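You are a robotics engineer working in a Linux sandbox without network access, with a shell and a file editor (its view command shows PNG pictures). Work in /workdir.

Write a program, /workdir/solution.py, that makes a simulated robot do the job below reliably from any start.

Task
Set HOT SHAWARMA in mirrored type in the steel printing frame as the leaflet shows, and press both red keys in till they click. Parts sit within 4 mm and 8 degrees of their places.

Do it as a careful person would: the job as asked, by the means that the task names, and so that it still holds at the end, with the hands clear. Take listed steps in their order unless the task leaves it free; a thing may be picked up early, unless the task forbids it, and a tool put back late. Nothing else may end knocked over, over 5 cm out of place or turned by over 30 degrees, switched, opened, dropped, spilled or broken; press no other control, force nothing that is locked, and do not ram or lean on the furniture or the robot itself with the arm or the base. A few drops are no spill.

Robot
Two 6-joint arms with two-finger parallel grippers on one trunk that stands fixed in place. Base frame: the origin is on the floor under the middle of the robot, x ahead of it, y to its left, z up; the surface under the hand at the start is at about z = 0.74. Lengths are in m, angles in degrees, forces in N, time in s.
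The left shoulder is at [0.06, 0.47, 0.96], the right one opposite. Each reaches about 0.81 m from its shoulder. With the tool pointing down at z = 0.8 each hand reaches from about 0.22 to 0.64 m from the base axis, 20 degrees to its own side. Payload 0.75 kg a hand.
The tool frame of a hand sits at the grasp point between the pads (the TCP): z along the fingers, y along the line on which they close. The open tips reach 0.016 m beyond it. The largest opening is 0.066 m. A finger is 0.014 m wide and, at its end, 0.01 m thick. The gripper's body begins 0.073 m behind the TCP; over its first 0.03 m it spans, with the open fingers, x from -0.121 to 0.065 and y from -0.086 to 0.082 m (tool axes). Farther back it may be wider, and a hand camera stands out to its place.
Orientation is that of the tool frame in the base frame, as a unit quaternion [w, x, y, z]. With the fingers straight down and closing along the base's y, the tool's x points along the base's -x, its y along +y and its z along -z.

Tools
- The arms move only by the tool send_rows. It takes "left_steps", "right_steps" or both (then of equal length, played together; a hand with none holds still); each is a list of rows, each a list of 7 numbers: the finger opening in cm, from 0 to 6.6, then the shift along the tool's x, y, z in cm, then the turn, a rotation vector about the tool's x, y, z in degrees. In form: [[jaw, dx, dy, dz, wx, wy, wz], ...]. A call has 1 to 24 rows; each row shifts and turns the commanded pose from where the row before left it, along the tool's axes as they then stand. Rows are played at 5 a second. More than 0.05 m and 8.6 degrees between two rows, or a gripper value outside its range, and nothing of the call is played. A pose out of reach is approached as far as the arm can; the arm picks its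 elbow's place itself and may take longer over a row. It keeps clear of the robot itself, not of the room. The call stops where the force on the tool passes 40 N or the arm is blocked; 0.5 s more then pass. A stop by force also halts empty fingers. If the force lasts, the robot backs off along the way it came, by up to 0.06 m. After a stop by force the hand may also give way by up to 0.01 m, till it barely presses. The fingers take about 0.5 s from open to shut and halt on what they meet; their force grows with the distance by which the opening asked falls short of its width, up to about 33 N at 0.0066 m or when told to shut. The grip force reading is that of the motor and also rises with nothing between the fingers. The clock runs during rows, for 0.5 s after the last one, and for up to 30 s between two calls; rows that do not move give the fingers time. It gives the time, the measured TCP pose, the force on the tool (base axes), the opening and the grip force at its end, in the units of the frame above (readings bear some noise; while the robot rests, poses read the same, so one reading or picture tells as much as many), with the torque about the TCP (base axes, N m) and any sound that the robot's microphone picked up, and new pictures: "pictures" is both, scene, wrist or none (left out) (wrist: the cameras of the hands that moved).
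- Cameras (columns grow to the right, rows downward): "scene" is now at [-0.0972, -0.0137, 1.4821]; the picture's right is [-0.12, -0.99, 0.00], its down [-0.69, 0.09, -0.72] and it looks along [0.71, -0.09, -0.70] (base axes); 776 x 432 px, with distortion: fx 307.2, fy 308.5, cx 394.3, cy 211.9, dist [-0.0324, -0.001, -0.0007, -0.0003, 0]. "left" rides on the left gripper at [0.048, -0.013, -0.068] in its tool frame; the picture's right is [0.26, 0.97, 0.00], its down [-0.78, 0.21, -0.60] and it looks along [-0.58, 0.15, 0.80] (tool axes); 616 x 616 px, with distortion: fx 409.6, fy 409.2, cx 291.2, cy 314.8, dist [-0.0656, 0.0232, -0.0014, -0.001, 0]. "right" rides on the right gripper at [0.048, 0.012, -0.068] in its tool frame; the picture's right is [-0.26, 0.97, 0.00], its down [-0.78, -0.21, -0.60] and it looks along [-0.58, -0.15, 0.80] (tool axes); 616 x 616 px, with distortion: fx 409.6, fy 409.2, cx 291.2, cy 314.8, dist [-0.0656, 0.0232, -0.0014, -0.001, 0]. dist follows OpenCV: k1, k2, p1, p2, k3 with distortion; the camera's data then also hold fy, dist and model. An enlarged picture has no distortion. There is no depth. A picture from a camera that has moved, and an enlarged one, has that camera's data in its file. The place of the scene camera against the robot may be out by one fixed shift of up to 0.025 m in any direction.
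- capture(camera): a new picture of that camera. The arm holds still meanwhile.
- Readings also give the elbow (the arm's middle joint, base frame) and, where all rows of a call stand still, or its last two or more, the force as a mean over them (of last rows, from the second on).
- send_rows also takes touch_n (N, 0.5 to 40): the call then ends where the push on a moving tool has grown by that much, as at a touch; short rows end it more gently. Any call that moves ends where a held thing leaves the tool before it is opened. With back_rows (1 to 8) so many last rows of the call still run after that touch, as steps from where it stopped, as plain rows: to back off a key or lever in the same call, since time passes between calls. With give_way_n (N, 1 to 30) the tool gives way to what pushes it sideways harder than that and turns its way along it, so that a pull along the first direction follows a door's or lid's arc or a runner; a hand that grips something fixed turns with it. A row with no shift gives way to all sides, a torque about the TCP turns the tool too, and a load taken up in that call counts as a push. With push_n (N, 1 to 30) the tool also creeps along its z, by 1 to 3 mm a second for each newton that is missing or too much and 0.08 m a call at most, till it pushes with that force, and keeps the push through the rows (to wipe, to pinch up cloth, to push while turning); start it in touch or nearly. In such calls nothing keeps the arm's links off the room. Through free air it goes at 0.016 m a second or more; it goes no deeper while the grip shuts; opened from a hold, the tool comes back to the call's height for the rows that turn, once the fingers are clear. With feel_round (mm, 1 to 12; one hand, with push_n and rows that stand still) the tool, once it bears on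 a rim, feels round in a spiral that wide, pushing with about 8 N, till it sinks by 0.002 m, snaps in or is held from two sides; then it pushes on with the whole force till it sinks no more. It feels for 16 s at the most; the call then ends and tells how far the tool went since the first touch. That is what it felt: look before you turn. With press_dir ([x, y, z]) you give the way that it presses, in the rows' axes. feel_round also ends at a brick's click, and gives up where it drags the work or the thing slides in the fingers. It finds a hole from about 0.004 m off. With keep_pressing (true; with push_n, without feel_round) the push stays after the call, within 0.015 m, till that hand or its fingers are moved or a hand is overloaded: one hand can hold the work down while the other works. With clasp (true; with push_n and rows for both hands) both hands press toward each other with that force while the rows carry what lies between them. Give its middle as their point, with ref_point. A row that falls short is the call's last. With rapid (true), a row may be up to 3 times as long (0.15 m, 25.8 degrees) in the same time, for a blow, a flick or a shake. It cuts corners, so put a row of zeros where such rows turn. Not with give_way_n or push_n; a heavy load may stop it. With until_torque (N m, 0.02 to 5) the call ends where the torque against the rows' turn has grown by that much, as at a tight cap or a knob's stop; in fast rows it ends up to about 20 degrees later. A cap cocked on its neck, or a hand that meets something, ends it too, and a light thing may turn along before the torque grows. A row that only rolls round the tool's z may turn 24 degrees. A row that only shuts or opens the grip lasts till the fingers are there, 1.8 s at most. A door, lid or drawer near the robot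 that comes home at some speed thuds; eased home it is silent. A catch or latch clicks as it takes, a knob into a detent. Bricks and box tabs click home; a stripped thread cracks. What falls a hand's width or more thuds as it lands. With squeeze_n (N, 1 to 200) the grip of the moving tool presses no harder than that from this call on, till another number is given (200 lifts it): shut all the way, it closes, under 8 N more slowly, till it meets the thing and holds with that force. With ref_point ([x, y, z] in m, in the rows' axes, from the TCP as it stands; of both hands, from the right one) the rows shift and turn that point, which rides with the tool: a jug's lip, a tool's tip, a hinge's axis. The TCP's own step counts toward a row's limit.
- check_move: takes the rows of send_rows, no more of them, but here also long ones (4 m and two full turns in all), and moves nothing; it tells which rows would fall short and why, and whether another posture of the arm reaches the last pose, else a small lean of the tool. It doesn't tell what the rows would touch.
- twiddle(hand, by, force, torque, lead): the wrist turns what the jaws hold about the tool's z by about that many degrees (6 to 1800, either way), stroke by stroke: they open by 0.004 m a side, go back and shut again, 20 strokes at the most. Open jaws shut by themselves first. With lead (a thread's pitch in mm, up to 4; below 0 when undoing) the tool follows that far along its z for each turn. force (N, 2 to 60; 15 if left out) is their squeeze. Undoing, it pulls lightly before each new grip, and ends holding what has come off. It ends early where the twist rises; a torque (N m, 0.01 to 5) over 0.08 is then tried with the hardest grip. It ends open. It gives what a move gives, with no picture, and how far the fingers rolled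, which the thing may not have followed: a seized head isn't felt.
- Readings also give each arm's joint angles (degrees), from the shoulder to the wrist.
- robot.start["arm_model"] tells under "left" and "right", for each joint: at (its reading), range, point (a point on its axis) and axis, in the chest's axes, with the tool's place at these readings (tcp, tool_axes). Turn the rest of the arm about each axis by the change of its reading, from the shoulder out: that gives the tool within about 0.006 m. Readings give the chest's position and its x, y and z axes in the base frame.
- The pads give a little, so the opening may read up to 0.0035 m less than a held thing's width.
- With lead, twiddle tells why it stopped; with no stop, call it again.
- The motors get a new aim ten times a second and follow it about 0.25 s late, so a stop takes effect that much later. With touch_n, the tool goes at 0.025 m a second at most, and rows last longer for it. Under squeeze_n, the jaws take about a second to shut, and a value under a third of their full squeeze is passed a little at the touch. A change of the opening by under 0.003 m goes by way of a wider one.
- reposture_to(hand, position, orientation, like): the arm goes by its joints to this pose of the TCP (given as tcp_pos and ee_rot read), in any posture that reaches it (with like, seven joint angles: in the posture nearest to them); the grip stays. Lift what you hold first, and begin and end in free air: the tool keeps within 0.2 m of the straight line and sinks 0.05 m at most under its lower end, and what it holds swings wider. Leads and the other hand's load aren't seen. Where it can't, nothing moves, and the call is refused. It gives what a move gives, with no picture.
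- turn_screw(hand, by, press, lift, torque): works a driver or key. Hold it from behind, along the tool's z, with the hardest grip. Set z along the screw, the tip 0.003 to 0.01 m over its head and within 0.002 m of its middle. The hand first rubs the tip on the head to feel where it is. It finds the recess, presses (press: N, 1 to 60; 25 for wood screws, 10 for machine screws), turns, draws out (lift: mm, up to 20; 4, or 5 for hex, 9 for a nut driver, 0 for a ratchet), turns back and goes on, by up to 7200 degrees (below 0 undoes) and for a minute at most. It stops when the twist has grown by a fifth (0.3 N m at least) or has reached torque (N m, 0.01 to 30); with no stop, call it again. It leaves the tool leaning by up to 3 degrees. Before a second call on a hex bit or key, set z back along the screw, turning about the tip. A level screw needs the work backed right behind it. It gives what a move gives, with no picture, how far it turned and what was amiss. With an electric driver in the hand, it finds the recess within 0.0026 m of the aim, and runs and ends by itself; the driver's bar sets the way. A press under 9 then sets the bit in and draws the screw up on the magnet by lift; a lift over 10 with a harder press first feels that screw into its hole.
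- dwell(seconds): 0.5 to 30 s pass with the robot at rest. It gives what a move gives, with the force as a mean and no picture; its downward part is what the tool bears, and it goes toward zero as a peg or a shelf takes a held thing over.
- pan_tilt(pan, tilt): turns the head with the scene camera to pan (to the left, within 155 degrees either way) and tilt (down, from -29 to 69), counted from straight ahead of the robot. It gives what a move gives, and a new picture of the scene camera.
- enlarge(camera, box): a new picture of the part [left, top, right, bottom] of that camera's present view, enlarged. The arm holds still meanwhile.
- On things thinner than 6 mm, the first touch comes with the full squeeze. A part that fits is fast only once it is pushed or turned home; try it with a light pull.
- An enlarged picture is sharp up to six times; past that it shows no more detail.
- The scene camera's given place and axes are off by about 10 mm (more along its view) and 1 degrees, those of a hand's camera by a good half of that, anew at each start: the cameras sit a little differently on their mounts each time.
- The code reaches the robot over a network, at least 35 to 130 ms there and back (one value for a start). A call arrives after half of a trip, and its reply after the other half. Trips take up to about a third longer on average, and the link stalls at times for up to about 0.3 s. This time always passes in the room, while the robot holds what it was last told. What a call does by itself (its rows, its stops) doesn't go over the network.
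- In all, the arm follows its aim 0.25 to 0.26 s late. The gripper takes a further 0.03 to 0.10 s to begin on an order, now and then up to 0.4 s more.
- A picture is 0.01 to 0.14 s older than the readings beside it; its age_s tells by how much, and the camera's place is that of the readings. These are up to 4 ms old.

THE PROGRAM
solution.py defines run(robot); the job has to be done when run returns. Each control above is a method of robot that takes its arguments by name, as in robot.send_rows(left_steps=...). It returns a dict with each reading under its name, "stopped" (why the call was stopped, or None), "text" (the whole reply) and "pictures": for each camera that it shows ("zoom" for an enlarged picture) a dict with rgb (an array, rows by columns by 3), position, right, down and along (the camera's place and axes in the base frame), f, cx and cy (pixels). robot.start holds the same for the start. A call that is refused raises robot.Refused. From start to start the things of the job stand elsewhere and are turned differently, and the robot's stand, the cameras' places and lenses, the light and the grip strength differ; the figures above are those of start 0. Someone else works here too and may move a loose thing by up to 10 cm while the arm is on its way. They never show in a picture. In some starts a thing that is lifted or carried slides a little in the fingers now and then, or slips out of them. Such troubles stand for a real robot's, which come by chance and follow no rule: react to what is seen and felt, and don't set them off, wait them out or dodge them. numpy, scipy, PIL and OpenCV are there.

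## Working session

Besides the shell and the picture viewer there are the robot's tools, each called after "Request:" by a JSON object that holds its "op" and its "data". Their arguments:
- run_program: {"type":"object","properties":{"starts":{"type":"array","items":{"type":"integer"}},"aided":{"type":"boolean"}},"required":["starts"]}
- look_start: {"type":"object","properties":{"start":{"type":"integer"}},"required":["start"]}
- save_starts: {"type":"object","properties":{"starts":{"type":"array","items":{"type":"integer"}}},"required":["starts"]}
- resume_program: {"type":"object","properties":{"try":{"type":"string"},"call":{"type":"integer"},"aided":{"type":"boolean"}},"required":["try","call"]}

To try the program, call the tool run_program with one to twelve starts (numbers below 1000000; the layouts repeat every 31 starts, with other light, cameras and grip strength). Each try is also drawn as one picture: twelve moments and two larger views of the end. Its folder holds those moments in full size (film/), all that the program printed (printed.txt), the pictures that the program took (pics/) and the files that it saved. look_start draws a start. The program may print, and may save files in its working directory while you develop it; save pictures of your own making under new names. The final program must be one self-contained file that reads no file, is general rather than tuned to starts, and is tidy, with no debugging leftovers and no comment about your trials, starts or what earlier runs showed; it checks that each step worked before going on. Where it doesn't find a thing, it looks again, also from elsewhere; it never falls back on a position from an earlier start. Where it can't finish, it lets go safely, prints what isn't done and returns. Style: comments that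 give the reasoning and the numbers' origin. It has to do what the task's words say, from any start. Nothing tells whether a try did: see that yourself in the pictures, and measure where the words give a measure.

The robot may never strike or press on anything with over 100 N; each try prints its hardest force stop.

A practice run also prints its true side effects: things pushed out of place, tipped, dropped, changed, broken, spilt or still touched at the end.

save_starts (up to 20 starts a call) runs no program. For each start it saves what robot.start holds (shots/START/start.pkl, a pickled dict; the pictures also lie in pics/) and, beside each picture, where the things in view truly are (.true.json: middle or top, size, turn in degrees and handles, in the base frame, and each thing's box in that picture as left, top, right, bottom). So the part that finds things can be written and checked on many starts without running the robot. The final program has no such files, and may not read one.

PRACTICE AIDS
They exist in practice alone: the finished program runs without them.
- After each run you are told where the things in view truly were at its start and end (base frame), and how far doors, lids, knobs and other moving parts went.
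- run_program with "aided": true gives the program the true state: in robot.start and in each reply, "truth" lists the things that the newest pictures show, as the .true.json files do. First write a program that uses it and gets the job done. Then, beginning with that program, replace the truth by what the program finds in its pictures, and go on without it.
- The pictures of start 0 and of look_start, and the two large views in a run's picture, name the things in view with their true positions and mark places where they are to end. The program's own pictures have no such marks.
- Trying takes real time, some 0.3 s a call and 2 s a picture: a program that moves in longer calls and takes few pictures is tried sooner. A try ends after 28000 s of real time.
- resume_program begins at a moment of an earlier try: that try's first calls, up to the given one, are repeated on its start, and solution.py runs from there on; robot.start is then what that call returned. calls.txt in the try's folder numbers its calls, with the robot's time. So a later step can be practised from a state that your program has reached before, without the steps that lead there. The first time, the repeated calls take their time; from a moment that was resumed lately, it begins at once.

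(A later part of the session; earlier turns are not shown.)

```bash
cd /workdir && cat src/e_arm.py src/f_calibrate.py src/g_space.py
```

```text
# ----------------------------------------------------------------------------
# An arm: where it truly is, and how to bring it somewhere in spite of its soft joints
# ----------------------------------------------------------------------------

DOWN = np.diag([-1.0, 1.0, -1.0])    # the tool's axes with the fingers down, at heading 0
WRIST = 0.2                          # from the wrist's centre to the TCP
WIDEST = 66 * MM


class Trouble(Exception):
    """A step did not work out, and the robot has to look again before it goes on."""


def hand_pose(position, heading, lean=(0, 0, 0)):
    return pose(turn(lean) @ turn(heading * UP) @ DOWN, position)


def lean_of(T):
    return np.cross(-UP, T[:3, 2]) / np.sinc(np.arccos(np.clip(-T[2, 2], -1, 1)) / np.pi)


def heading_of(T):
    return yaw_of(turn(-lean_of(T)) @ T[:3, :3] @ DOWN)


class Chain:
    """The six joints of an arm, as the robot describes them."""

    def __init__(self, model, chest):
        self.joints = [i for i, axis in enumerate(model["axis"]) if any(axis)]
        self.rest, self.range = (np.array(model[key])[self.joints] * DEG for key in ("at", "range"))
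        self.points = apply(chest, np.array(model["point"])[self.joints])
        self.axes = np.array([chest[:3, :3] @ model["axis"][i] / np.linalg.norm(model["axis"][i]) for i in self.joints])
        self.tool = chest @ pose(Rotation.from_matrix(np.transpose(model["tool_axes"])).as_matrix(), model["tcp"])
        self.shoulder = self.points[1]
        upper = self.points[2] - self.shoulder
        self.lengths = np.linalg.norm([upper, self.to_wrist(self.tool) - upper], axis=1)
        # The least slope of the upper arm.
        self.lowest = np.arcsin(upper[2] / self.lengths[0]) - (self.range[1, 1] - self.rest[1])

    def forward(self, q):
        """The tool's pose, its Jacobian, and gravity's torque on each joint."""
        T, axes, points = np.eye(4), np.zeros((6, 3)), np.zeros((6, 3))
        for j, angle in enumerate(q - self.rest):
            axes[j], points[j] = T[:3, :3] @ self.axes[j], apply(T, self.points[j])
            R = turn(self.axes[j] * angle)
            T = T @ pose(R, self.points[j] - R @ self.points[j])
        T = T @ self.tool
        # Upper arm, forearm and hand are taken as 9 N each, at their middles.
        middles = (points[[1, 2, 4]] + (points[2], points[4], T[:3, 3])) / 2
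        levers = (middles - points[:, None]) * (np.array([1, 2, 5]) >= np.arange(6)[:, None])[..., None]
        torque = (axes * np.cross(levers.sum(1), -9 * UP)).sum(1)
        return T, np.c_[np.cross(axes, T[:3, 3] - points), axes].T, torque

    def to_wrist(self, T):
        return T[:3, 3] - WRIST * T[:3, 2] - self.shoulder

    def margins(self, T):
        """How much further the shoulder could lower the arm (that, not its length, limits its reach),
        and how much steeper than the forearm the hand points; in line with it the wrist would spin."""
        wrist, (upper, fore) = self.to_wrist(T), self.lengths
        stretch = np.linalg.norm(wrist)
        cosine = (upper ** 2 + stretch ** 2 - fore ** 2) / (2 * upper * stretch)
        if cosine > 0.99:
            return -np.inf, np.inf
        slope = np.arcsin(wrist[2] / stretch) + np.arccos(cosine)
        out = np.array([wrist[0], wrist[1], 0]) / np.hypot(*wrist[:2])
        forearm = (wrist - upper * (np.cos(slope) * out + np.sin(slope) * UP)) / fore
        return slope - self.lowest, np.arcsin(forearm[2] * (out @ T[:3, 2]) - (out @ forearm) * T[2, 2])

    def bearing(self, T):
        """The direction in which the arm points, and the hand's heading against that."""
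        x, y, _ = self.to_wrist(T)
        return np.array([np.arctan2(y, x), wrap(heading_of(T) - np.arctan2(y, x))])

    def inverse(self, T, q=None):
        if q is None:
            q = self.rest.copy()
            q[[0, 5]] += (self.bearing(T) - self.bearing(self.tool)) * np.sign(self.axes[[0, 5], 2])
        for _ in range(15):
            F, J, _ = self.forward(q)
            miss = np.r_[T[:3, 3] - F[:3, 3], turn_of(T[:3, :3] @ F[:3, :3].T)]
            if np.abs(miss).max() < 1e-6:
                break
            q = q + np.clip(np.linalg.solve(J.T @ J + 1e-6 * np.eye(6), J.T @ miss), -0.4, 0.4)
        return q

    def way(self, start, goal, pace):
        """Poses from start to goal, a row apart. The hand turns the way that its wrist can."""
        headings = [self.bearing(T).sum() for T in (start, goal)]
        ends = np.array([np.r_[T[:3, 3], h, lean_of(T)] for T, h in zip((start, goal), headings)])
        change = ends[1] - ends[0]
        count = int(max(np.linalg.norm(change[:3]) / pace, np.linalg.norm(change[3:]) / (7 * DEG))) + 1
        return [hand_pose(p[:3], p[3], p[4:]) for p in np.linspace(*ends, count + 1)[1:]]


class Arm:
    # The unknown errors, by their likely size: the joints' zeros, their bending per N m,
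    # the place of the stand, and the camera's seat on the hand (most along its view).
    DOUBT = np.r_[np.array([1.5, 1.5, 1.5, 3, 3, 3]) * DEG, np.array([0.01, 0.1, 0.15, 0.6, 0.6, 0.01]) * DEG,
                  np.array([6, 6, 3]) * MM, np.array([0.4, 0.4, 0.4]) * DEG,
                  np.array([6, 6, 12]) * MM, np.array([0.6, 0.6, 0.6]) * DEG]
    # Measured lag of each joint behind its aim: droop per N m, and friction, which grows with the load.
    DROOP = 0.12 * DEG
    FRICTION = np.array([0.22, 0.17, 0.15, 0.12, 0.08, 0.22]) * DEG
    FRICTION_PER_NM = np.array([0, 0.066, 0.08, 0, 0, 0]) * DEG
    LEVERS = np.array([0.5, 0.5, 0.35, 0.2, 0.2, 0.05])    # from each joint to the work, roughly

    def __init__(self, robot, side):
        start = robot.start
        self.robot, self.side = robot, side
        self.chain = Chain(start["arm_model"][side], pose(np.transpose(start["chest axes"]), start["chest position"]))
        self.errors = np.zeros(len(self.DOUBT))
        self.lead = np.zeros(6)    # how far each joint's aim is ahead of it, droop aside
        self.opening = WIDEST
        self.clicks = 0
        self.note(start)
        self.seat = inv(self.chain.forward(self.q)[0]) @ View(start["pictures"][side]).given

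    def note(self, reply):
        """Takes in a reply. The joint readings are rounded, so the tool's pose is used to refine them."""
        w, x, y, z = reply[self.side + "_ee_rot"]
        q = np.array(reply[self.side + "_joint angles"])[self.chain.joints] * DEG
        T, J, _ = self.chain.forward(q)
        rotation = Rotation.from_quat((x, y, z, w)).as_matrix()
        miss = np.r_[reply[self.side + "_tcp_pos"] - T[:3, 3], turn_of(rotation @ T[:3, :3].T)]
        weighted = J.T @ np.linalg.inv(spread(0.1, 0.07))
        self.q = q + np.linalg.solve(weighted @ J + np.eye(6) / (0.035 * DEG) ** 2, weighted @ miss)
        self.width, self.force = reply[self.side + "_width"], np.array(reply[self.side + "_ft_force"])

    def true(self, q, errors=None):
        """The tool's true pose at these joint readings."""
        errors = self.errors if errors is None else errors
        bent = q + errors[:6] + errors[6:12] * self.chain.forward(q)[2]
        stand = shift(*self.chain.shoulder) @ from_twist(errors[12:18]) @ shift(*-self.chain.shoulder)
        return stand @ self.chain.forward(bent)[0]

    @property
    def tool(self):
        return self.true(self.q)

    def mount(self, errors=None):
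        """The camera's pose in the tool's axes."""
        return self.seat @ from_twist((self.errors if errors is None else errors)[18:])

    def camera(self, view, errors=None):
        return self.true(view.q, errors) @ self.mount(errors)

    def joints_for(self, T, q=None):
        """The joint readings at which the tool is truly at T."""
        q = self.q if q is None else q
        for _ in range(3):
            q = self.chain.inverse(self.chain.forward(q)[0] @ inv(self.true(q)) @ T, q)
        return q

    def look(self):
        view = View(self.robot.capture(camera=self.side)["pictures"][self.side])
        view.owner, view.q = self, self.chain.inverse(view.given @ inv(self.seat), self.q)
        view.T = self.camera(view)
        self.hide_fingers(view, inv(self.mount()))
        return view

    def hide_fingers(self, view, tool):
        view.hidden[:] = 0
        for side in (-1, 1):
            knuckle = (box_corners((0, 2, -62), (24, 20, -39)) * MM + (0, self.width / 2, 0)) * (1, side, 1)
            view.cover(view.hidden, apply(tool, finger_outline(side, self.width, 0.07)), 4)
            view.cover(view.hidden, apply(tool, knuckle), 4)

    def send(self, rows, **options):
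        reply = self.robot.send_rows(**{self.side + "_steps": np.array(rows).tolist()}, **options)
        self.note(reply)
        log("STOP", reply["stopped"], self.force, len(rows), self.opening / MM) if reply["stopped"] else 0
        self.clicks += bool(re.search("heard:.*(snap|click)", reply["text"]))
        return reply

    def friction(self, q):
        return self.FRICTION + self.FRICTION_PER_NM * np.abs(self.chain.forward(q)[2])

    def aim(self, q, lead):
        """The commanded pose that holds the joints at q."""
        return self.chain.forward(q + lead - self.DROOP * self.chain.forward(q)[2])[0]

    def follow(self, poses, touching=False, rest=0, **options):
        """Takes the tool through true poses. Each joint's aim leads it by its friction, the way
        it has to turn; without that a small move would leave some joints stuck and swing the
        hand sideways. In free air a joint that falls short is aimed anew from where it is;
        when `touching`, the shortfall is the push on the work, and is kept in mind."""
        while True:
            q, lead = self.q, np.clip(self.lead, -self.friction(self.q), self.friction(self.q))
            aim, rows, sent = self.aim(self.q, self.lead), [], 0
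            for T in poses:
                goal = self.joints_for(T, q)
                moves = np.abs(goal - q) * self.LEVERS > 0.25 * MM
                ahead = np.where(moves, np.sign(goal - q) * self.friction(goal), lead)
                step = twist_of(inv(aim) @ self.aim(goal, ahead))
                parts = int(max(np.linalg.norm(step[:3]) / 0.049, np.linalg.norm(step[3:]) / (8.5 * DEG))) + 1
                if len(rows) + parts + rest > 24 and rows:
                    break
                move, swing = step[:3] / parts, step[3:] / parts
                rows += [np.r_[self.opening * 100, turn(-k * swing) @ move * 100, swing / DEG] for k in range(parts)]
                q, lead, aim, sent = goal, ahead, self.aim(goal, ahead), sent + 1
            poses, before = poses[sent:], self.q
            reply = self.send(rows + [np.r_[self.opening * 100, np.zeros(6)]] * (0 if poses else rest), **options)
            self.lead = lead + q - self.q
            if reply["stopped"]:
                self.lead = self.DROOP * self.chain.forward(self.q)[2]    # the aim is now the measured pose
                raise Trouble(reply["stopped"])
            if not touching:
                dragged = (self.q - before) * np.sign(lead) > 0.08 * DEG
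                self.lead = np.clip(np.where(dragged, lead, self.lead), -self.friction(q), self.friction(q))
            if not poses:
                return reply

    def go(self, *goals, pace=0.04, **options):
        poses = [self.tool]
        for goal in goals:
            if np.abs(goal - poses[-1]).max() > 1e-6:
                poses += self.chain.way(poses[-1], goal, pace)
        return self.follow(poses[1:] or poses, **options)

    def grip(self, opening, **options):
        self.opening = opening
        return self.send([[opening * 100, 0, 0, 0, 0, 0, 0]], **options)

    def miss(self, goal, point=TIP):
        return apply(self.tool, point) - apply(goal, point)


class Head:
    """The scene camera. Its errors are a twist: up to 25 mm of shift, 10 mm more, and a degree."""
    DOUBT = np.r_[np.array([15, 15, 20]) * MM, np.array([0.8, 0.8, 0.8]) * DEG]

    def __init__(self, robot):
        self.robot, self.errors = robot, np.zeros(6)
        # At this tilt the whole table lies in the middle of the picture.
        self.whole = View(robot.pan_tilt(pan=0, tilt=52)["pictures"]["scene"])

    def camera(self, view, errors=None):
        return view.given @ from_twist(self.errors if errors is None else errors)

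    def look(self, low, high):
        """An enlarged picture of the table between two corners."""
        self.whole.T = self.camera(self.whole)
        pixels = np.clip(self.whole.pixels(box_corners((*low, TABLE), (*high, TABLE + FACE))), 0, self.whole.size - 1)
        box = [int(v) for v in (*pixels.min(0), *pixels.max(0))]
        view = View(self.robot.enlarge(camera="scene", box=box)["pictures"]["zoom"])
        view.owner, view.T = self, self.camera(view)
        return view


# ----------------------------------------------------------------------------
# Calibration. The readings are off by degrees and the slots leave 0.6 mm, so the
# errors of both arms and of the scene camera are worked out from pictures of the parts.
# ----------------------------------------------------------------------------

def adjust(views):
    """Least squares over all sightings for the cameras' errors and the things' places on the table.
    view.sightings maps a thing, or None for the hand's own fingers, to its Fit."""
    owners = list(dict.fromkeys(view.owner for view in views))
    things = list(dict.fromkeys(thing for view in views for thing in view.sightings if thing))
    flat = np.eye(6)[:, [0, 1, 5]]
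    # Each picture may be off by itself too, by what the model of the arm leaves out.
    doubts = ([owner.DOUBT for owner in owners] + [np.array([0.05, 0.05, 0.3])] * len(things)
              + [np.sqrt(np.diag(spread(0.25, 0.05)))] * len(views))
    ends = np.cumsum([len(d) for d in doubts])
    part = {key: slice(end - len(d), end) for key, d, end in zip(owners + things + views, doubts, ends)}
    prior, x = np.concatenate(doubts) ** -2, np.zeros(ends[-1])
    for owner in owners:
        x[part[owner]] = owner.errors
    starts = {thing: thing.T for thing in things}
    for tolerance in (1e4, 1e3, 100, 20, 10):
        H, g = np.diag(prior), -prior * x
        for view in views:
            owner = view.owner
            T = owner.camera(view)
            slope = np.array([twist_of(inv(T) @ owner.camera(view, owner.errors + 1e-5 * e))
                              for e in np.eye(len(owner.errors))]).T / 1e-5
            view.T = T @ from_twist(x[part[view]])
            for thing, fit in view.sightings.items():
                seen = inv(view.T) @ thing.T if thing else inv(owner.mount())
                J = np.zeros((6, len(x)))
                if thing:
                    J[:, part[thing]], J[:, part[view]] = flat, -adjoint(inv(seen))
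                    J[:, part[owner]] = J[:, part[view]] @ slope
                else:
                    J[:, part[owner]][:, -6:] = -adjoint(inv(seen))
                miss = twist_of(inv(seen) @ fit.free)
                # A wrong fit, or a thing that has been moved, loses its say step by step.
                fit.misfit = miss @ fit.weight @ miss
                weighted = J.T @ fit.weight / (1 + fit.misfit / tolerance)
                H, g = H + weighted @ J, g + weighted @ miss
        x += np.linalg.solve(H, g)
        for owner in owners:
            owner.errors = x[part[owner]].copy()
        for thing in things:
            thing.T = starts[thing] @ from_twist(flat @ x[part[thing]])


def fit_fingers(arm, view):
    """The tool's pose in the camera's axes: first the shift that puts the most contrast
    across the fingers' outline, then the fit."""
    edges, tool = finger_edges(arm.width), inv(arm.mount())
    light = np.log(view.light(3))
    moves = np.array(list(itertools.product(range(-16, 17), range(-16, 17), range(-26, 27, 2)))) * MM
    contrast = 0
    for edge, side in itertools.product(edges[::4], (-1, 1)):
        point = apply(tool, edge[:3] + side * 1.5 * MM * edge[6:9])
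        pixels = np.int32(np.clip(view.project(point + moves), 0, view.size - 1))
        contrast = contrast - side * light[pixels[:, 1], pixels[:, 0]]
    return Fit(view, lambda eye: edges, shift(*moves[contrast.argmax()]) @ tool, spread(3, 0.5), 10, 0 * view.hidden)


def facing_like(name, T, other):
    """T, turned round if the part looks the same both ways and that brings it nearer the other pose."""
    return T @ spin(z=np.pi) if name in SAME_BOTH_WAYS and T[:3, 0] @ other[:3, 0] < 0 else T


def sight(view, things, slip):
    """Fits every thing that should be in the picture, if it is within `slip` of its place."""
    sightings = {}
    for thing in things:
        seen = inv(view.T) @ thing.T
        near = view.owner.__class__ is Head or 0.04 < seen[2, 3] < 0.3
        in_view = view.inside(view.project(apply(seen, corners(thing.name)))).sum()
        if near and in_view >= (2 if thing.name == "bar" else 6):
            fit = fit_part(view, thing.name, seen, spread(slip / MM, 2), np.clip(slip * view.f[0] / seen[2, 3], 4, 16))
            if fit.good(0.65):
                sightings[thing] = fit
    return sightings


def add_hand_view(views, view, things):
    """Brings one more picture of a hand's camera into the calibration."""
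    fingers = fit_fingers(view.owner, view)
    own = {None: fingers} if fingers.good(0.75) else {}
    if own:
        view.owner.hide_fingers(view, fingers.T)
    # The letters are told apart by their faces, so they are recognised however far off the readings are.
    view.sightings = dict(own)
    for found in find_type(view, view.T[:2, 3] - 0.2, view.T[:2, 3] + 0.2, spread([0, 0, 10], [4, 4, 0])):
        known = min(things, key=lambda t: np.linalg.norm(t.at - found.at) + (t.name != found.name))
        T = facing_like(found.name, found.T, known.T)
        if (known.name == found.name and found.score > 0.65 and np.linalg.norm(known.at - found.at) < 0.07
                and abs(wrap(yaw_of(T) - yaw_of(known.T))) < 15 * DEG):
            view.sightings[known] = fit_part(view, known.name, inv(view.T) @ T, spread(3, 3), 4)
    views.append(view)
    adjust(views)
    view.sightings = {**own, **view.sightings, **sight(view, things, 3 * MM)}
    adjust(views)


# ----------------------------------------------------------------------------
# Free space
# ----------------------------------------------------------------------------

STAND_X, STAND_TOP = 0.17, 0.838    # front edge of the plate that carries the arms, and how low a hand may go over it
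LEVELS = TABLE + np.arange(3, 48, 6) * MM    # the middles of the map's layers


@functools.cache
def hand_points(opening):
    """Points on the fingers, and on the rest of the hand: the fingers' rail, the bracket
    behind it, the camera in front of it and the wrist (tool's axes)."""
    sections = [(back * MM, PAD_HALF, PAD_THICK) for back in (0, 7, 14)]
    sections += list(np.array([(24, 12, 12), (40, 19, 18), (60, 25, 32)]) * MM)    # a finger grows towards its root
    fingers = [TIP + (x, side * (opening / 2 + y), -back) for back, half, thick in sections
               for side in (-1, 1) for x in np.linspace(-half, half, 4) for y in np.linspace(0, thick, 3)]
    body = [*itertools.product(np.linspace(-0.038, 0.038, 6), np.linspace(-0.086, 0.086, 13), (-0.073, -0.11)),
            *itertools.product(np.linspace(-0.121, -0.05, 6), np.linspace(-0.034, 0.034, 6), (-0.073, -0.13)),
            *itertools.product((0.052, 0.07), np.linspace(-0.03, 0.03, 5), (-0.055,)),
            *box_corners((-0.06, -0.06, -0.24), (0.06, 0.06, -0.16))]
    return np.array(fingers), np.array(body)


class Space:
    """How high things stand on the table. Clutter of unknown shape is taken to fill all room,
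    up to 48 mm, through which no camera has yet seen bare table."""

    def __init__(self):
        self.grid = Grid(FIELD[0] - 0.15, FIELD[1] + 0.15, 2.5 * MM)
        self.solid = np.ones((len(LEVELS), len(self.grid.ys), len(self.grid.xs)), bool)
        self.tall = np.zeros(self.solid.shape[1:], bool)

    def beneath(self, points):
        hull = cv2.convexHull(np.int32(np.round(self.grid.cells(points) * 16)))
        return cv2.fillConvexPoly(np.zeros(self.tall.shape, np.uint8), hull, 1, shift=4) > 0

    def footprint(self, thing, margin):
        return self.beneath(apply(thing.T, corners(thing.name, margin)))

    def carve(self, view, things):
        """Clears the room in front of bare table, and in front of and round the known parts."""
        depth = np.where(cv2.erode(np.uint8(view.table), np.ones((3, 3))), np.inf, 0)
        for thing in things:
            seen = apply(inv(view.T) @ thing.T, corners(thing.name, 1.5 * MM))
            if seen[:, 2].min() > 0.02:
                covered = view.cover(np.zeros_like(view.hidden), seen, 2) > 0
                far = seen[:, 2].mean() + (0.1 if thing.name in ("frame", "bar") else 0.005)
                depth[covered] = np.maximum(depth[covered], far)
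            self.solid[:, self.footprint(thing, 4 * MM)] = False
        depth[view.hidden > 0] = 0
        for solid, z in zip(self.solid, LEVELS):
            seen = apply(inv(view.T), self.grid.points(z)[solid])
            pixels = view.project(seen)
            free = view.inside(pixels) & (seen[:, 2] > 0.02)
            free[free] = seen[free, 2] < depth[np.int32(pixels[free, 1] + 0.5), np.int32(pixels[free, 0] + 0.5)]
            solid[solid.copy()] = ~free

    def note_leaflets(self, view):
        """A leaflet stands up at the back: a white sheet that hides the table to its far edge."""
        paper = np.uint8(view.plan(view.white, self.grid, TABLE) > 0.5) * (self.grid.xs > 0.52)
        paper = cv2.morphologyEx(paper, cv2.MORPH_CLOSE, np.ones((7, 7)))
        paper = cv2.morphologyEx(paper, cv2.MORPH_OPEN, np.ones((25, 3)))
        patches = cv2.connectedComponents(paper)[1]
        paper = np.isin(patches, patches[:, self.grid.xs > 0.82]) & (paper > 0)
        self.tall |= np.maximum.accumulate(paper, axis=1)


class Relief:
    """The table's height map with these things on it."""

    def __init__(self, space, things):
        self.grid, self.grown = space.grid, {}
        top = np.float32(np.cumprod(space.solid, 0).sum(0) * 6 * MM)
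        self.top = cv2.morphologyEx(top, cv2.MORPH_OPEN, np.ones((3, 3))) + np.float32(TABLE)
        x, y = np.meshgrid(self.grid.xs, self.grid.ys)
        self.top[x < STAND_X] = STAND_TOP
        self.top[np.hypot(x - 0.06, np.abs(y) - 0.47) < 0.12] = 0.92    # the arms' own feet
        for thing in things:
            for low, high, _ in boxes(thing.name):
                points = apply(thing.T, box_corners(low, high))
                where = space.beneath(points)
                self.top[where] = np.maximum(self.top[where], points[:, 2].max())
        outside, inside = (cv2.distanceTransform(np.uint8(m), cv2.DIST_L2, 3) for m in (~space.tall, space.tall))
        self.leaflets = (np.minimum(outside, 100) - inside) * self.grid.cell

    def read(self, image, points):
        cells = np.int32(np.clip(self.grid.cells(points) + 0.5, 0, np.array(image.shape[::-1]) - 1))
        return image[cells[..., 1], cells[..., 0]]

    def headroom(self, points, margin):
        """The height of each point over anything within `margin` to its sides."""
        size = 2 * round(margin / self.grid.cell) + 1
        if size not in self.grown:
            self.grown[size] = cv2.dilate(self.top, cv2.getStructuringElement(cv2.MORPH_ELLIPSE, (size, size)))
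        return points[..., 2] - self.read(self.grown[size], points)

    def leeway(self, points):
        """The least distance of the points from a leaflet. It leans back by 25 to 30 degrees; 22 are counted on."""
        return self.read(self.leaflets, points - (points[..., 2:] - TABLE) * (0.4, 0, 0)).min(-1)
```

```bash
cd /workdir && cat src/g_stray.py src/h_plan.py
```

```text
# ----------------------------------------------------------------------------
# Parts that have fallen. They may lie any way up or lean on something, so each is
# found as the pose that best explains the colours that the known things do not.
# ----------------------------------------------------------------------------

STANCES = [spin(x=k * np.pi / 2) for k in range(4)] + [spin(y=k * np.pi / 2) for k in (-1, 1)]


@functools.cache
def ink(name):
    """The letter in cells of 0.5 mm, with its middle at cell (60, 60)."""
    layers = [(np.array(outline) * MM, float(k == 0)) for k, outline in enumerate(TYPE[name][1:])]
    return stencil(layers, 0, 0.5 * MM, 29.9 * MM) > 0.5


def cast(name, box, poses, eye, rays):
    """For one of a part's boxes in each of these poses: how far along each ray it is met, and the colour there."""
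    low, high, colour = box
    axes = np.float32(poses[:, :3, :3].transpose(2, 0, 1))
    start = (axes * np.float32(eye - poses[:, :3, 3])).sum(-1, keepdims=True)
    along = axes @ rays.T + np.float32(1e-9)
    a, b = ((np.float32(corner)[:, None, None] - start) / along for corner in (low, high))
    entries = np.minimum(a, b)
    depth = entries.max(0)
    depth[depth >= np.maximum(a, b).min(0)] = np.inf
    colours = np.full(depth.shape, colour, np.int8)
    if name in TYPE:
        face = np.nonzero((entries[2] == depth) & (along[2] < 0))
        x, y = (np.int32((start[k, face[0], 0] + along[k][face] * depth[face]) / (0.5 * MM) + 60.5) for k in (0, 1))
        colours[face] = np.where(ink(name)[y, x], GREY, WOOD)
    return depth, colours


class Clue:
    """What a picture tells of a missing part: where its colour shows on a patch of the table without
    a reason, and, along the rays near there, the colours that it shows and those that it should."""

    def __init__(self, name, view, grid, things, clutter):
        points = grid.points(TABLE + 15 * MM).reshape(-1, 3)
        eye, rays, pixels = view.T[:3, 3], np.float32(points - view.T[:3, 3]), view.pixels(points)
        columns, rows = np.int32(np.clip(pixels + 0.5, 0, view.size - 1)).T
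        seen = np.select([view.wood, view.red, view.yellow, view.table], [WOOD, RED, YELLOW, BARE], GREY)[rows, columns]
        valid = view.inside(pixels) & (view.hidden[rows, columns] == 0)
        for z in LEVELS:
            valid &= clutter.headroom(eye + rays * (z - eye[2]) / rays[:, 2:], 2.5 * MM) > 0
        depth, known = (TABLE - eye[2]) / rays[:, 2], np.full(len(rays), BARE)
        for thing in things:
            for box in boxes(thing.name):
                (near,), (colour,) = cast(thing.name, box, thing.T[None], eye, rays)
                known, depth = np.where(near < depth, colour, known), np.minimum(near, depth)
        own, glare = boxes(name)[0][2], view.glare[rows, columns] & (name != "key")
        # Wood, yellow and steel look alike in glare; red keeps its hue.
        seen[glare], known[glare & (known != BARE)] = own, own
        self.odd = np.float32(valid & (seen == own) & (known != own)).reshape(len(grid.ys), -1)
        valid &= cv2.GaussianBlur(self.odd, (0, 0), 5 * MM / grid.cell).ravel() > 0.04
        self.name, self.grid, self.eye = name, grid, eye
        self.rays, self.seen, self.known, self.depth = rays[valid], seen[valid], known[valid], depth[valid]

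    def spots(self):
        """The three likeliest places at the most."""
        blur, least = (0.03, 0.08) if self.name == "bar" else (0.007, 0.2)
        odd = cv2.GaussianBlur(self.odd, (0, 0), blur / self.grid.cell)
        peaks = np.argwhere((odd > least) & (odd == cv2.dilate(odd, np.ones((15, 15)))))
        peaks = sorted(peaks, key=lambda peak: -odd[tuple(peak)])
        return [np.array([self.grid.xs[j], self.grid.ys[i], TABLE]) for i, j in peaks[:3]]

    def tally(self, poses):
        """For each pose: the rays that would meet the part, those that show it, and those explained already."""
        depth, colours = cast(self.name, boxes(self.name)[0], poses, self.eye, self.rays)
        met = depth < self.depth
        return np.array([met.sum(1), (met & (colours == self.seen)).sum(1), (met & (self.known == self.seen)).sum(1)])


def locate(name, spot, clues, relief):
    """The pose of a part near a spot: guesses of every stance climb in random steps, and the worst drop out."""
    random, centre = np.random.default_rng(0), shift(z=SIZE[name][2] / 2)
    core = box_corners(*corners(name, -2 * MM)[[0, -1]], 3) * (1, 1, 0.9) + 2 * MM * UP

    def tally(middles):
        return sum(clue.tally(middles @ inv(centre)) for clue in clues)

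    def merit(middles):
        _, explained, known = tally(middles)
        room = relief.headroom((middles @ inv(centre) @ np.c_[core, np.ones(len(core))].T)[:, :3].transpose(0, 2, 1), 0)
        # A part neither sinks into things nor floats over them.
        return explained - known - 10 * (np.maximum(-room, 0).mean(1) + np.maximum(room.min(1) - 4 * MM, 0) / 3) / MM

    guesses = [shift(*spot) @ spin(z=yaw) @ stance for stance in STANCES for yaw in np.arange(0, 360, 30) * DEG]
    guesses = np.array([shift(z=-relief.headroom(apply(T @ inv(centre), core), 0).min()) @ T for T in guesses])
    merits = merit(guesses)
    for keep, size in ((72, 6), (72, 4), (36, 3), (24, 2), (12, 1.5), (6, 1), (3, 0.5)):
        best = np.argsort(-merits)[:keep]
        guesses, merits = guesses[best], merits[best]
        for _ in range(1000 // keep):
            steps = random.normal(size=(keep, 6)) * (random.random((keep, 6)) < 0.5)
            steps *= size * np.repeat([MM, 2.5 * DEG], 3)
            tries = guesses.copy()
            tries[:, :3, 3] += steps[:, :3] * (1 + 2 * (name == "bar"))
            tries[:, :3, :3] = Rotation.from_rotvec(steps[:, 3:]).as_matrix() @ guesses[:, :3, :3]
            new = merit(tries)
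            guesses[new > merits], merits = tries[new > merits], np.maximum(new, merits)
    middle = guesses[merits.argmax()]
    shown, explained, known = tally(middle[None])[:, 0]
    log("locate", name, middle[:3, 3] / MM, middle[:3, 2] * 10, shown, explained, known)
    if explained > 0.7 * shown and explained - known > 0.2 * shown > 50:
        return middle @ inv(centre)


def ribbing(view, T):
    """How clearly the top of a key shows three ribs, 8 mm apart, against the grain between them:
    over 4 if it has them, under 2 if it is plain, and None if it is out of sight."""
    top = fit_near(view, model("key"), [T], spread(1.5, 3))[0] @ shift(z=SIZE["key"][2])
    pixels = view.pixels(apply(top, Grid((-4 * MM, -12 * MM), (4 * MM, 11.9 * MM), 0.25 * MM).points(0)))
    eye, (columns, rows) = apply(inv(top), view.T[:3, 3]), np.float32(pixels).transpose(2, 0, 1)
    if (eye[2] > 0.2 * np.linalg.norm(eye) and view.inside(pixels).all()
            and not view.hidden[np.int32(rows), np.int32(columns)].any()):
        profile = np.log(cv2.remap(np.float32(view.rgb).sum(-1), columns, rows, cv2.INTER_LINEAR).mean(1) + 12)
        thirds = (gaussian_filter1d(profile, 1) - gaussian_filter1d(profile, 4)).reshape(3, -1)
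        return thirds[:, 8:24].mean(0).std() / (np.c_[thirds[1:, :5], thirds[:-1, -5:]].std() + 1e-4)


def way_up(name, T, views):
    """Colours do not tell how a key or the bar is rolled: of the one the ribs do, of the other the edges."""
    centre = shift(z=SIZE[name][2] / 2)
    if name == "key":
        return max((T, T @ centre @ spin(x=np.pi) @ inv(centre)),
                   key=lambda T: max(filter(None, (ribbing(view, T) for view in views)), default=3))
    if name == "bar":
        rolls = np.array([0, 90, 45, -45]) * DEG - np.arctan2(T[2, 1], T[2, 2])
        return max((T @ centre @ spin(x=roll) @ inv(centre) for roll in rolls),
                   key=lambda T: sum(fit_near(view, model(name), [T], spread(1.5, 1))[1].share for view in views))
    return T


# ----------------------------------------------------------------------------
# Choosing an arm, a grasp and a way. Costs are 0 for what is easy and infinite for
# what cannot be done; setting a part down to grip it anew costs 8.
# ----------------------------------------------------------------------------

MIDDLE = np.array([0.41, 0.0, TABLE])    # where both hands work best


class Place:
    """Where a part belongs, in the frame's axes, and the places of its line."""

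    def __init__(self, name, T, line):
        self.name, self.T, self.line = name, T, line
        self.before = line[-1] if line else None
        self.part = None    # once it is filled: the part's pose as last seen, in the frame's axes
        self.locked = False
        self.failed = []    # what has been tried on it in vain

    def gap(self):
        """How far the part stands short of being packed against the closed end."""
        return self.T[0, 3] - self.part[0, 3]


def leaflet():
    """The places in the leaflet's order. Lines are filled from the end without the red marks."""
    lines = []
    for y, names in ((LINE_Y, ["spit", *"HOT", "spit", "key"]), (-LINE_Y, [*"SHAWARMA", "key"])):
        line, x = [], BED_HALF[0]
        for name in names:
            # Both spits turn their thick end to the word between them.
            yaw = np.pi if name == "spit" and not line else 0.0
            line.append(Place(name, shift(x - SIZE[name][0] / 2, y, BED) @ spin(z=yaw), line))
            x -= SIZE[name][0]
        lines.append(line)
    return [Place("bar", shift(z=BED), []), *lines[0][:-1], *lines[1][:-1], lines[0][-1], lines[1][-1]]


class Grasp:
    """A pinch from above, with the hand turned by `quarter` right angles against the part: even
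    ones take it across the line, as the frame demands. A `tilt` in the plane of the pads gains reach,
    and a `roll` across it some more. The pinch may be moved `aside` along the part, and where
    room is short it is made `tight`: narrow, and one or two steps higher. A part that has
    fallen over is taken by what is its top in that `stance`."""
    TILTS = np.arange(-15, 46, 5) * DEG

    def __init__(self, arm, name, quarter, tilt, aside=0.0, tight=0, roll=0.0, stance=STANCES[0]):
        self.arm, self.name, self.quarter, self.tilt, self.roll = arm, name, quarter, tilt, roll
        self.kind = (arm.side, quarter, np.sign(aside), tight, np.sign(roll))
        axes = stance @ spin(z=quarter * np.pi / 2)
        length, width, top = SIZE[name] @ np.abs(axes[:3, :3])
        self.width = width + (name in TYPE) * abs(axes[2, 1]) * (FACE - SHOULDER)
        self.opening = min(self.width + (6 if tight else 12) * MM + 6 * MM * abs(roll), WIDEST)
        self.lie = np.eye(4)    # the part's pose, from a spot on the table, when it is let go there
        self.cost = (tilt / (20 * DEG)) ** 2 + 15 * (aside / length) ** 2 + 3 * tight + abs(roll) / (4 * DEG)
        # Held by its top 9.5 mm, a block sinks almost to the bed before the fingertips meet the rim.
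        # A leaning pad's lower corner keeps that height, and the middle of what it covers keeps its place.
        height = top - (9.5 - 2.5 * tight) * MM + PAD_HALF * abs(np.sin(tilt))
        tip = shift(z=SIZE[name][2] / 2) @ axes @ shift(aside + (top - height) / 2 * np.tan(tilt), 0, height - top / 2)
        self.tool, self.squared = (tip @ spin(x=r) @ hand_pose((0, 0, 0), 0, (0, -tilt, 0)) @ shift(*-TIP)
                                   for r in (roll, 0))    # in the part's axes; a light part turns square with the pads

    @staticmethod
    def asides(name):
        """Steps along a part. The bar may have room for the fingers only near an end."""
        return (0, -1, 1, -2, 2, -3, 3) if name == "bar" else (0, -1, 1)

    @classmethod
    def for_frame(cls, arms, name):
        """The grasps that can set a part in its line, with the pads 2.5 mm clear of the block before it."""
        grasps = []
        for arm, quarter, tilt in itertools.product(arms, (0, 2), cls.TILTS):
            plain = cls(arm, name, quarter, tilt)
            most = SIZE[name][0] / 2 - 1.5 * MM
            asides = {(quarter - 1) * np.cos(yaw) * np.clip(plain.overhang(spin(z=yaw)) + 2.5 * MM, 0, most)
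                      for yaw in facings(name)}
            grasps += [cls(arm, name, quarter, tilt, aside) for aside in sorted(asides)]
        return grasps

    @classmethod
    def any_way(cls, arms, name):
        """All grasps that can lift a part."""
        quarters, kinds = range(0, 4, 1 + (name == "bar")), ((0, 0), (1, 0), (0, -20), (0, -10), (0, 10), (0, 20))
        ways = itertools.product(arms, quarters, cls.TILTS, cls.asides(name), kinds)
        return [cls(arm, name, quarter, tilt, aside * min(SIZE[name][quarter % 2] / 4, 22 * MM), tight, roll * DEG)
                for arm, quarter, tilt, aside, (tight, roll) in ways]

    @classmethod
    def righting(cls, arms, thing):
        """Grasps for a part that lies anyhow. Camera and bracket let the hand lean from -30 to 45 degrees
        over the table; swung from the one to the other, it tips the part so far that it falls onto its next side."""
        name, grasps = thing.name, []
        stance = max(STANCES, key=lambda stance: (thing.T @ stance)[2, 2])
        leans = [(tilt, tilt) for tilt in range(-30, 46, 15)] + [(45, -30), (-30, 45)]
        ways = itertools.product(arms, range(4), leans, cls.asides(name), range(3))
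        for arm, quarter, (tilt, lean), aside, tight in ways:
            grasp = cls(arm, name, quarter, tilt * DEG, aside * (22 if name == "bar" else 4) * MM, tight, stance=stance)
            lie = hand_pose((0, 0, 0), 0, (0, -lean * DEG, 0)) @ inv(grasp.tool)
            points = apply(lie, corners(name))
            grasp.lie = shift(*-points.mean(0)[:2], -points[:, 2].min()) @ lie
            grasp.cost += 25 * (1 - round(abs(lie[2, 2]) if name == "bar" else lie[2, 2]))
            if grasp.width < WIDEST - 6 * MM:
                grasps.append(grasp)
        return grasps

    def load(self):
        return apply(inv(self.tool), box_corners(*corners(self.name)[[0, -1]], 9 if self.name == "bar" else 3))

    def pad_sides(self):
        """Points along both edges of a pad, from its tip up, in the part's axes."""
        return apply(self.tool, TIP + [(x, 0, -back * MM) for x in (-PAD_HALF, PAD_HALF) for back in range(20)])

    def overhang(self, facing):
        """How far the pads stand out over the part's leading side, as far up as a neighbour would reach."""
        pads = apply(facing, self.pad_sides())
        return pads[pads[:, 2] < SHOULDER - 1 * MM, 0].max(initial=-1) - SIZE[self.name][0] / 2


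def facings(name):
    return (0, np.pi) if name in SAME_BOTH_WAYS else (0,)


class Entry:
    """How a held part goes into a slot with less play than the arm has scatter. It is rolled so that
    one edge hangs lower; that edge dips into the slot, well clear of its walls, and is brought
    sideways against one of them; there the part goes down and rights itself. Little slides under
    load, for the soft arm would stick. The bar is also pitched, to find one notch before the other.

    Steps are (x, y, z) of the part's underside from its place in mm, x towards the end that it is
    to touch and y towards its low side, then the shares of the full roll and pitch. A step of 3 mm
    in x or y feels for a wall; later steps count from where that was met."""

    def __init__(self, place, grasp, yaw, side):
        self.place, self.grasp, self.side = place, grasp, side
        self.facing = pose(place.T[:3, :3]) @ spin(z=yaw)
        bar = place.name == "bar"
        self.end = -np.sign((self.facing @ grasp.tool)[0, 0]) if bar else 1    # of the bar, the end in view
        self.roll, self.pitch = (15 * DEG, 3 * DEG) if bar else (11 * DEG, 0)
        # Pushing against the loose bar widens the slot.
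        self.cost = 3.0 * (side * place.T[1, 3] > 0) + (grasp.tilt / (14 * DEG)) ** 2
        self.cost += np.interp(self.overhang() / MM, (-2.4, -1, -0.9), (0, 5, np.inf))

    def overhang(self):
        """Pads that stand out over the block before would land on it, or pinch it too."""
        return self.grasp.overhang(self.facing) if self.place.before else -1.0

    def last_height(self):
        """How high the part still is when the fingertips are 2 mm over the rim."""
        tips = self.grasp.pad_sides()[:, 2].min()
        return 1.5 if self.place.name == "bar" else max((RIM - BED - tips) / MM + 2, 1.5)

    def steps(self):
        """The rim stands 12 mm over the bed; the low edge hangs 3 mm under the middle, the bar's 2 mm."""
        x, z = -7 - (max(self.place.before.gap() / MM, 0) if self.place.before else 0), self.last_height()
        if self.place.name == "bar":
            return [(-3.3, -4, 20, 1, 1), (-3.3, -4, 14, 1, 1), (3, -4, 14, 1, 1), (0.5, -4, 10, 1, 0),
                    (0, 3, 10, 1, 0), (-0.3, 0, 8, 0.75, 0), (-0.6, 0, z, 0, 0)]
        if self.place.name == "key":
            # Its slot is short as well, so it goes down along the last block.
            return [(x, -4, 18, 1, 0), (3, -4, 17, 1, 0), (0.5, -4, 11, 1, 0), (0, 3, 11, 1, 0),
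                    (-0.3, 0, 7, 0.8, 0), (-0.8, 0, z, 0, 0)]
        return [(x, -4, 19, 1, 0), (x, -4, 11, 1, 0), (x, 3, 11, 1, 0), (x, 0, max(z, 7), 0.8, 0),
                (x, 0, z, 0, 0), (3, 0, z, 0, 0)]

    def tool(self, frame, x, y, z, rolled=0, pitched=0):
        return (frame @ shift(*self.place.T[:3, 3]) @ shift(self.end * x * MM, self.side * y * MM, z * MM)
                @ spin(x=-self.side * self.roll * rolled) @ spin(y=self.end * self.pitch * pitched)
                @ self.facing @ self.grasp.tool)

    def where(self, frame):
        part = inv(frame) @ self.grasp.arm.tool @ inv(self.grasp.tool)
        return (part[:3, 3] - self.place.T[:3, 3]) * (self.end, self.side, 1) / MM


def strain(arm, T):
    """How awkward a pose of the tool is for the arm."""
    spare, bend = np.divide(arm.chain.margins(T), DEG)
    if not 2 < spare < 75 or bend < -10 or T[2, 2] > -np.cos(52 * DEG):
        return np.inf
    twist = abs(arm.chain.bearing(T)[1]) / DEG
    if twist > 160:
        return np.inf
    return (max(16 - spare, 0) / 6) ** 2 + (max(15 - bend, 0) / 8) ** 2 + (max(twist - 135, 0) / 20) ** 2


def crowding(relief, T, opening=None):
    """How near the hand comes to other things; the fingers count if their opening is given."""
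    fingers, body = (apply(T, points) for points in hand_points(opening or 0.0))
    cost = np.interp(relief.leeway(body), (0, 5 * MM, 20 * MM), (np.inf, 6, 0))
    cost += sum(price for margin, over, price in ((5, 1, np.inf), (10, 5, 5), (20, 12, 1))
                if relief.headroom(body, margin * MM).min() < over * MM)
    # Clutter is mostly lower than the map has it, so the fingers may feel their way down at its edge.
    for margin, price in ((0, 12), (2.5, 8), (5, 3)) if opening else ():
        share = np.mean(relief.headroom(fingers, margin * MM) < 0)
        cost += np.inf if margin == 0 and share > 0.15 else price * (share > 0) * (1 + 10 * share)
    return cost


def picks(grasps, thing, relief, tried):
    """Those of the grasps that can take a thing from where it is, with their costs.
    What has been `tried` there in vain costs more."""
    failed = [kind for at, kind in tried if np.linalg.norm(at - thing.middle) < 15 * MM]
    costs = {g: g.cost + strain(g.arm, thing.T @ g.tool) + 6 * failed.count(g.kind) for g in grasps}
    costs = {g: cost + crowding(relief, thing.T @ g.tool, g.opening) for g, cost in costs.items() if cost < np.inf}
    return {g: cost for g, cost in costs.items() if cost < np.inf}


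def best_entry(grasp, place, frame, relief):
    best = (np.inf, None)
    for yaw, side in itertools.product(facings(place.name), (-1, 1)):
        entry = Entry(place, grasp, yaw, side)
        poses = [entry.tool(frame, -4, -4, 12, 1), entry.tool(frame, 2, 2, 3)]
        cost = entry.cost + 2 * max(strain(grasp.arm, T) for T in poses)
        if cost < best[0]:
            best = min(best, (cost + max(crowding(relief, T) for T in poses), entry), key=lambda o: o[0])
    return best


def best_rest(firsts, seconds, near, relief):
    """Where on the bare table one of the first grasps can leave a part for one of the second.
    Both are given with their costs; the answer is the cost, the first grasp and the part's pose."""
    def few(costs):
        kinds = {}
        for grasp in sorted(costs, key=costs.get):
            kinds.setdefault((grasp.arm, grasp.quarter, round(grasp.lie[2, 2])), (costs[grasp], grasp))
        return list(kinds.values())

    def rate(grasps, T):
        return [(cost + strain(g.arm, T @ g.lie @ g.squared), g) for cost, g in grasps]

    firsts, seconds = few(firsts), few(seconds)
    spots = Grid((0.25, -0.33), (0.56, 0.3), 0.02).points(TABLE + MM).reshape(-1, 3)
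    spots = spots[relief.headroom(spots, 22 * MM) > 0]
    options = []
    for spot, yaw in itertools.product(spots[::len(spots) // 70 + 1], np.arange(0, 360, 30) * DEG):
        T = on_table(*spot[:2], yaw)
        then, second = min(rate(seconds, T), key=lambda o: o[0], default=(np.inf, None))
        then += 6 * np.linalg.norm(spot - near)
        options += [(cost + then, first, second, T) for cost, first in rate(firsts, T)]
    best = (np.inf, None, None)
    for cost, first, second, T in sorted(options, key=lambda o: o[0]):
        if cost >= best[0]:
            break
        if relief.headroom(apply(T @ first.lie @ first.tool, first.load()) + MM * UP, 10 * MM).min() > 0:
            cost += sum(crowding(relief, T @ g.lie @ g.squared, g.opening) for g in (first, second))
            best = min(best, (cost, first, T @ first.lie), key=lambda o: o[0])
    return best


def best_stroke(arms, thing, ways, relief, tipping=False):
    """How to draw an edge of the closed fingertips 23 mm over a part's top, in one of these directions and
    towards free room: the cost, the arm, and the tool's first and last pose in the part's axes. So touched, a part
    slides. For `tipping` the bar off its side, the sloping ends of the fingers bear on its leading edge instead."""
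    core = apply(thing.T, box_corners(*corners(thing.name, -2 * MM)[[0, -1]], 9) + 2 * MM * UP)
    depth = cast(thing.name, boxes(thing.name)[0], thing.T[None], thing.middle + UP, np.float32([-UP]))[0].item()
    top = thing.middle + (1 - depth) * UP
    options = []
    whims = np.random.default_rng().random(len(ways)) * 3    # so that a second stroke differs from the first
    for way, whim in zip(ways, whims):
        move = spin(z=way)[:3, 0] * 23 * MM
        price = sum(50 * np.mean(relief.headroom(core + move * share, 0) < 0) for share in (0.3, 0.6, 1, 1.4))
        price += whim + 40 * (np.linalg.norm(top + move - MIDDLE) - np.linalg.norm(top - MIDDLE))
        for arm, half, tilt in itertools.product(arms, (0, np.pi), (-15, 15, 30, 45)):
            if tipping and not -45 < tilt * np.cos(half) < 0:
                continue
            ahead, edge = (SIZE["bar"][2] / 2, 0) if tipping else (0, np.sign(tilt) * PAD_HALF)
            T = (shift(*top) @ spin(z=way) @ hand_pose((ahead, 0, 0), 0) @ spin(z=half) @ spin(y=-tilt * DEG)
                 @ shift(*-TIP) @ shift(-edge))
            ends = np.array([T, shift(*move) @ T])
            cost = sum(strain(arm, P) + crowding(relief, shift(z=2 * MM) @ P, 1 * MM) for P in ends)
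            options.append((price + abs(tilt) / 15 + cost, arm, inv(thing.T) @ ends))
    return min(options, key=lambda o: o[0])


def route(arm, goal, relief, load):
    """Poses from where the tool is to the goal, high enough for hand and load to clear everything
    by 12 mm. Near a leaflet the hand may have to draw back before it turns."""
    start = arm.tool
    hand = np.vstack([*hand_points(max(arm.opening, round(arm.width, 2))), *load])
    best = (np.inf, None)
    for back in (0, 0.05, 0.1, 0.16):
        stops = [start] + [shift(x=-np.clip(T[0, 3] - 0.38, 0, back)) @ T for T in (start, goal)] + [goal]
        poses = [start] + [T for a, b in zip(stops, stops[1:]) for T in arm.chain.way(a, b, 0.015)]
        points = np.array([apply(T, hand) for T in poses])
        lift, leeway = np.clip(12 * MM - relief.headroom(points, 10 * MM).min(), 0, 0.15), relief.leeway(points)
        cost = lift + 0.1 * back + 20 * max(0, min(leeway[0], leeway[-1], 0.02) - leeway.min() - 3 * MM)
        if cost < best[0]:
            best = (cost, [shift(z=lift) @ T for T in stops] + [goal])
    return best[1]
```

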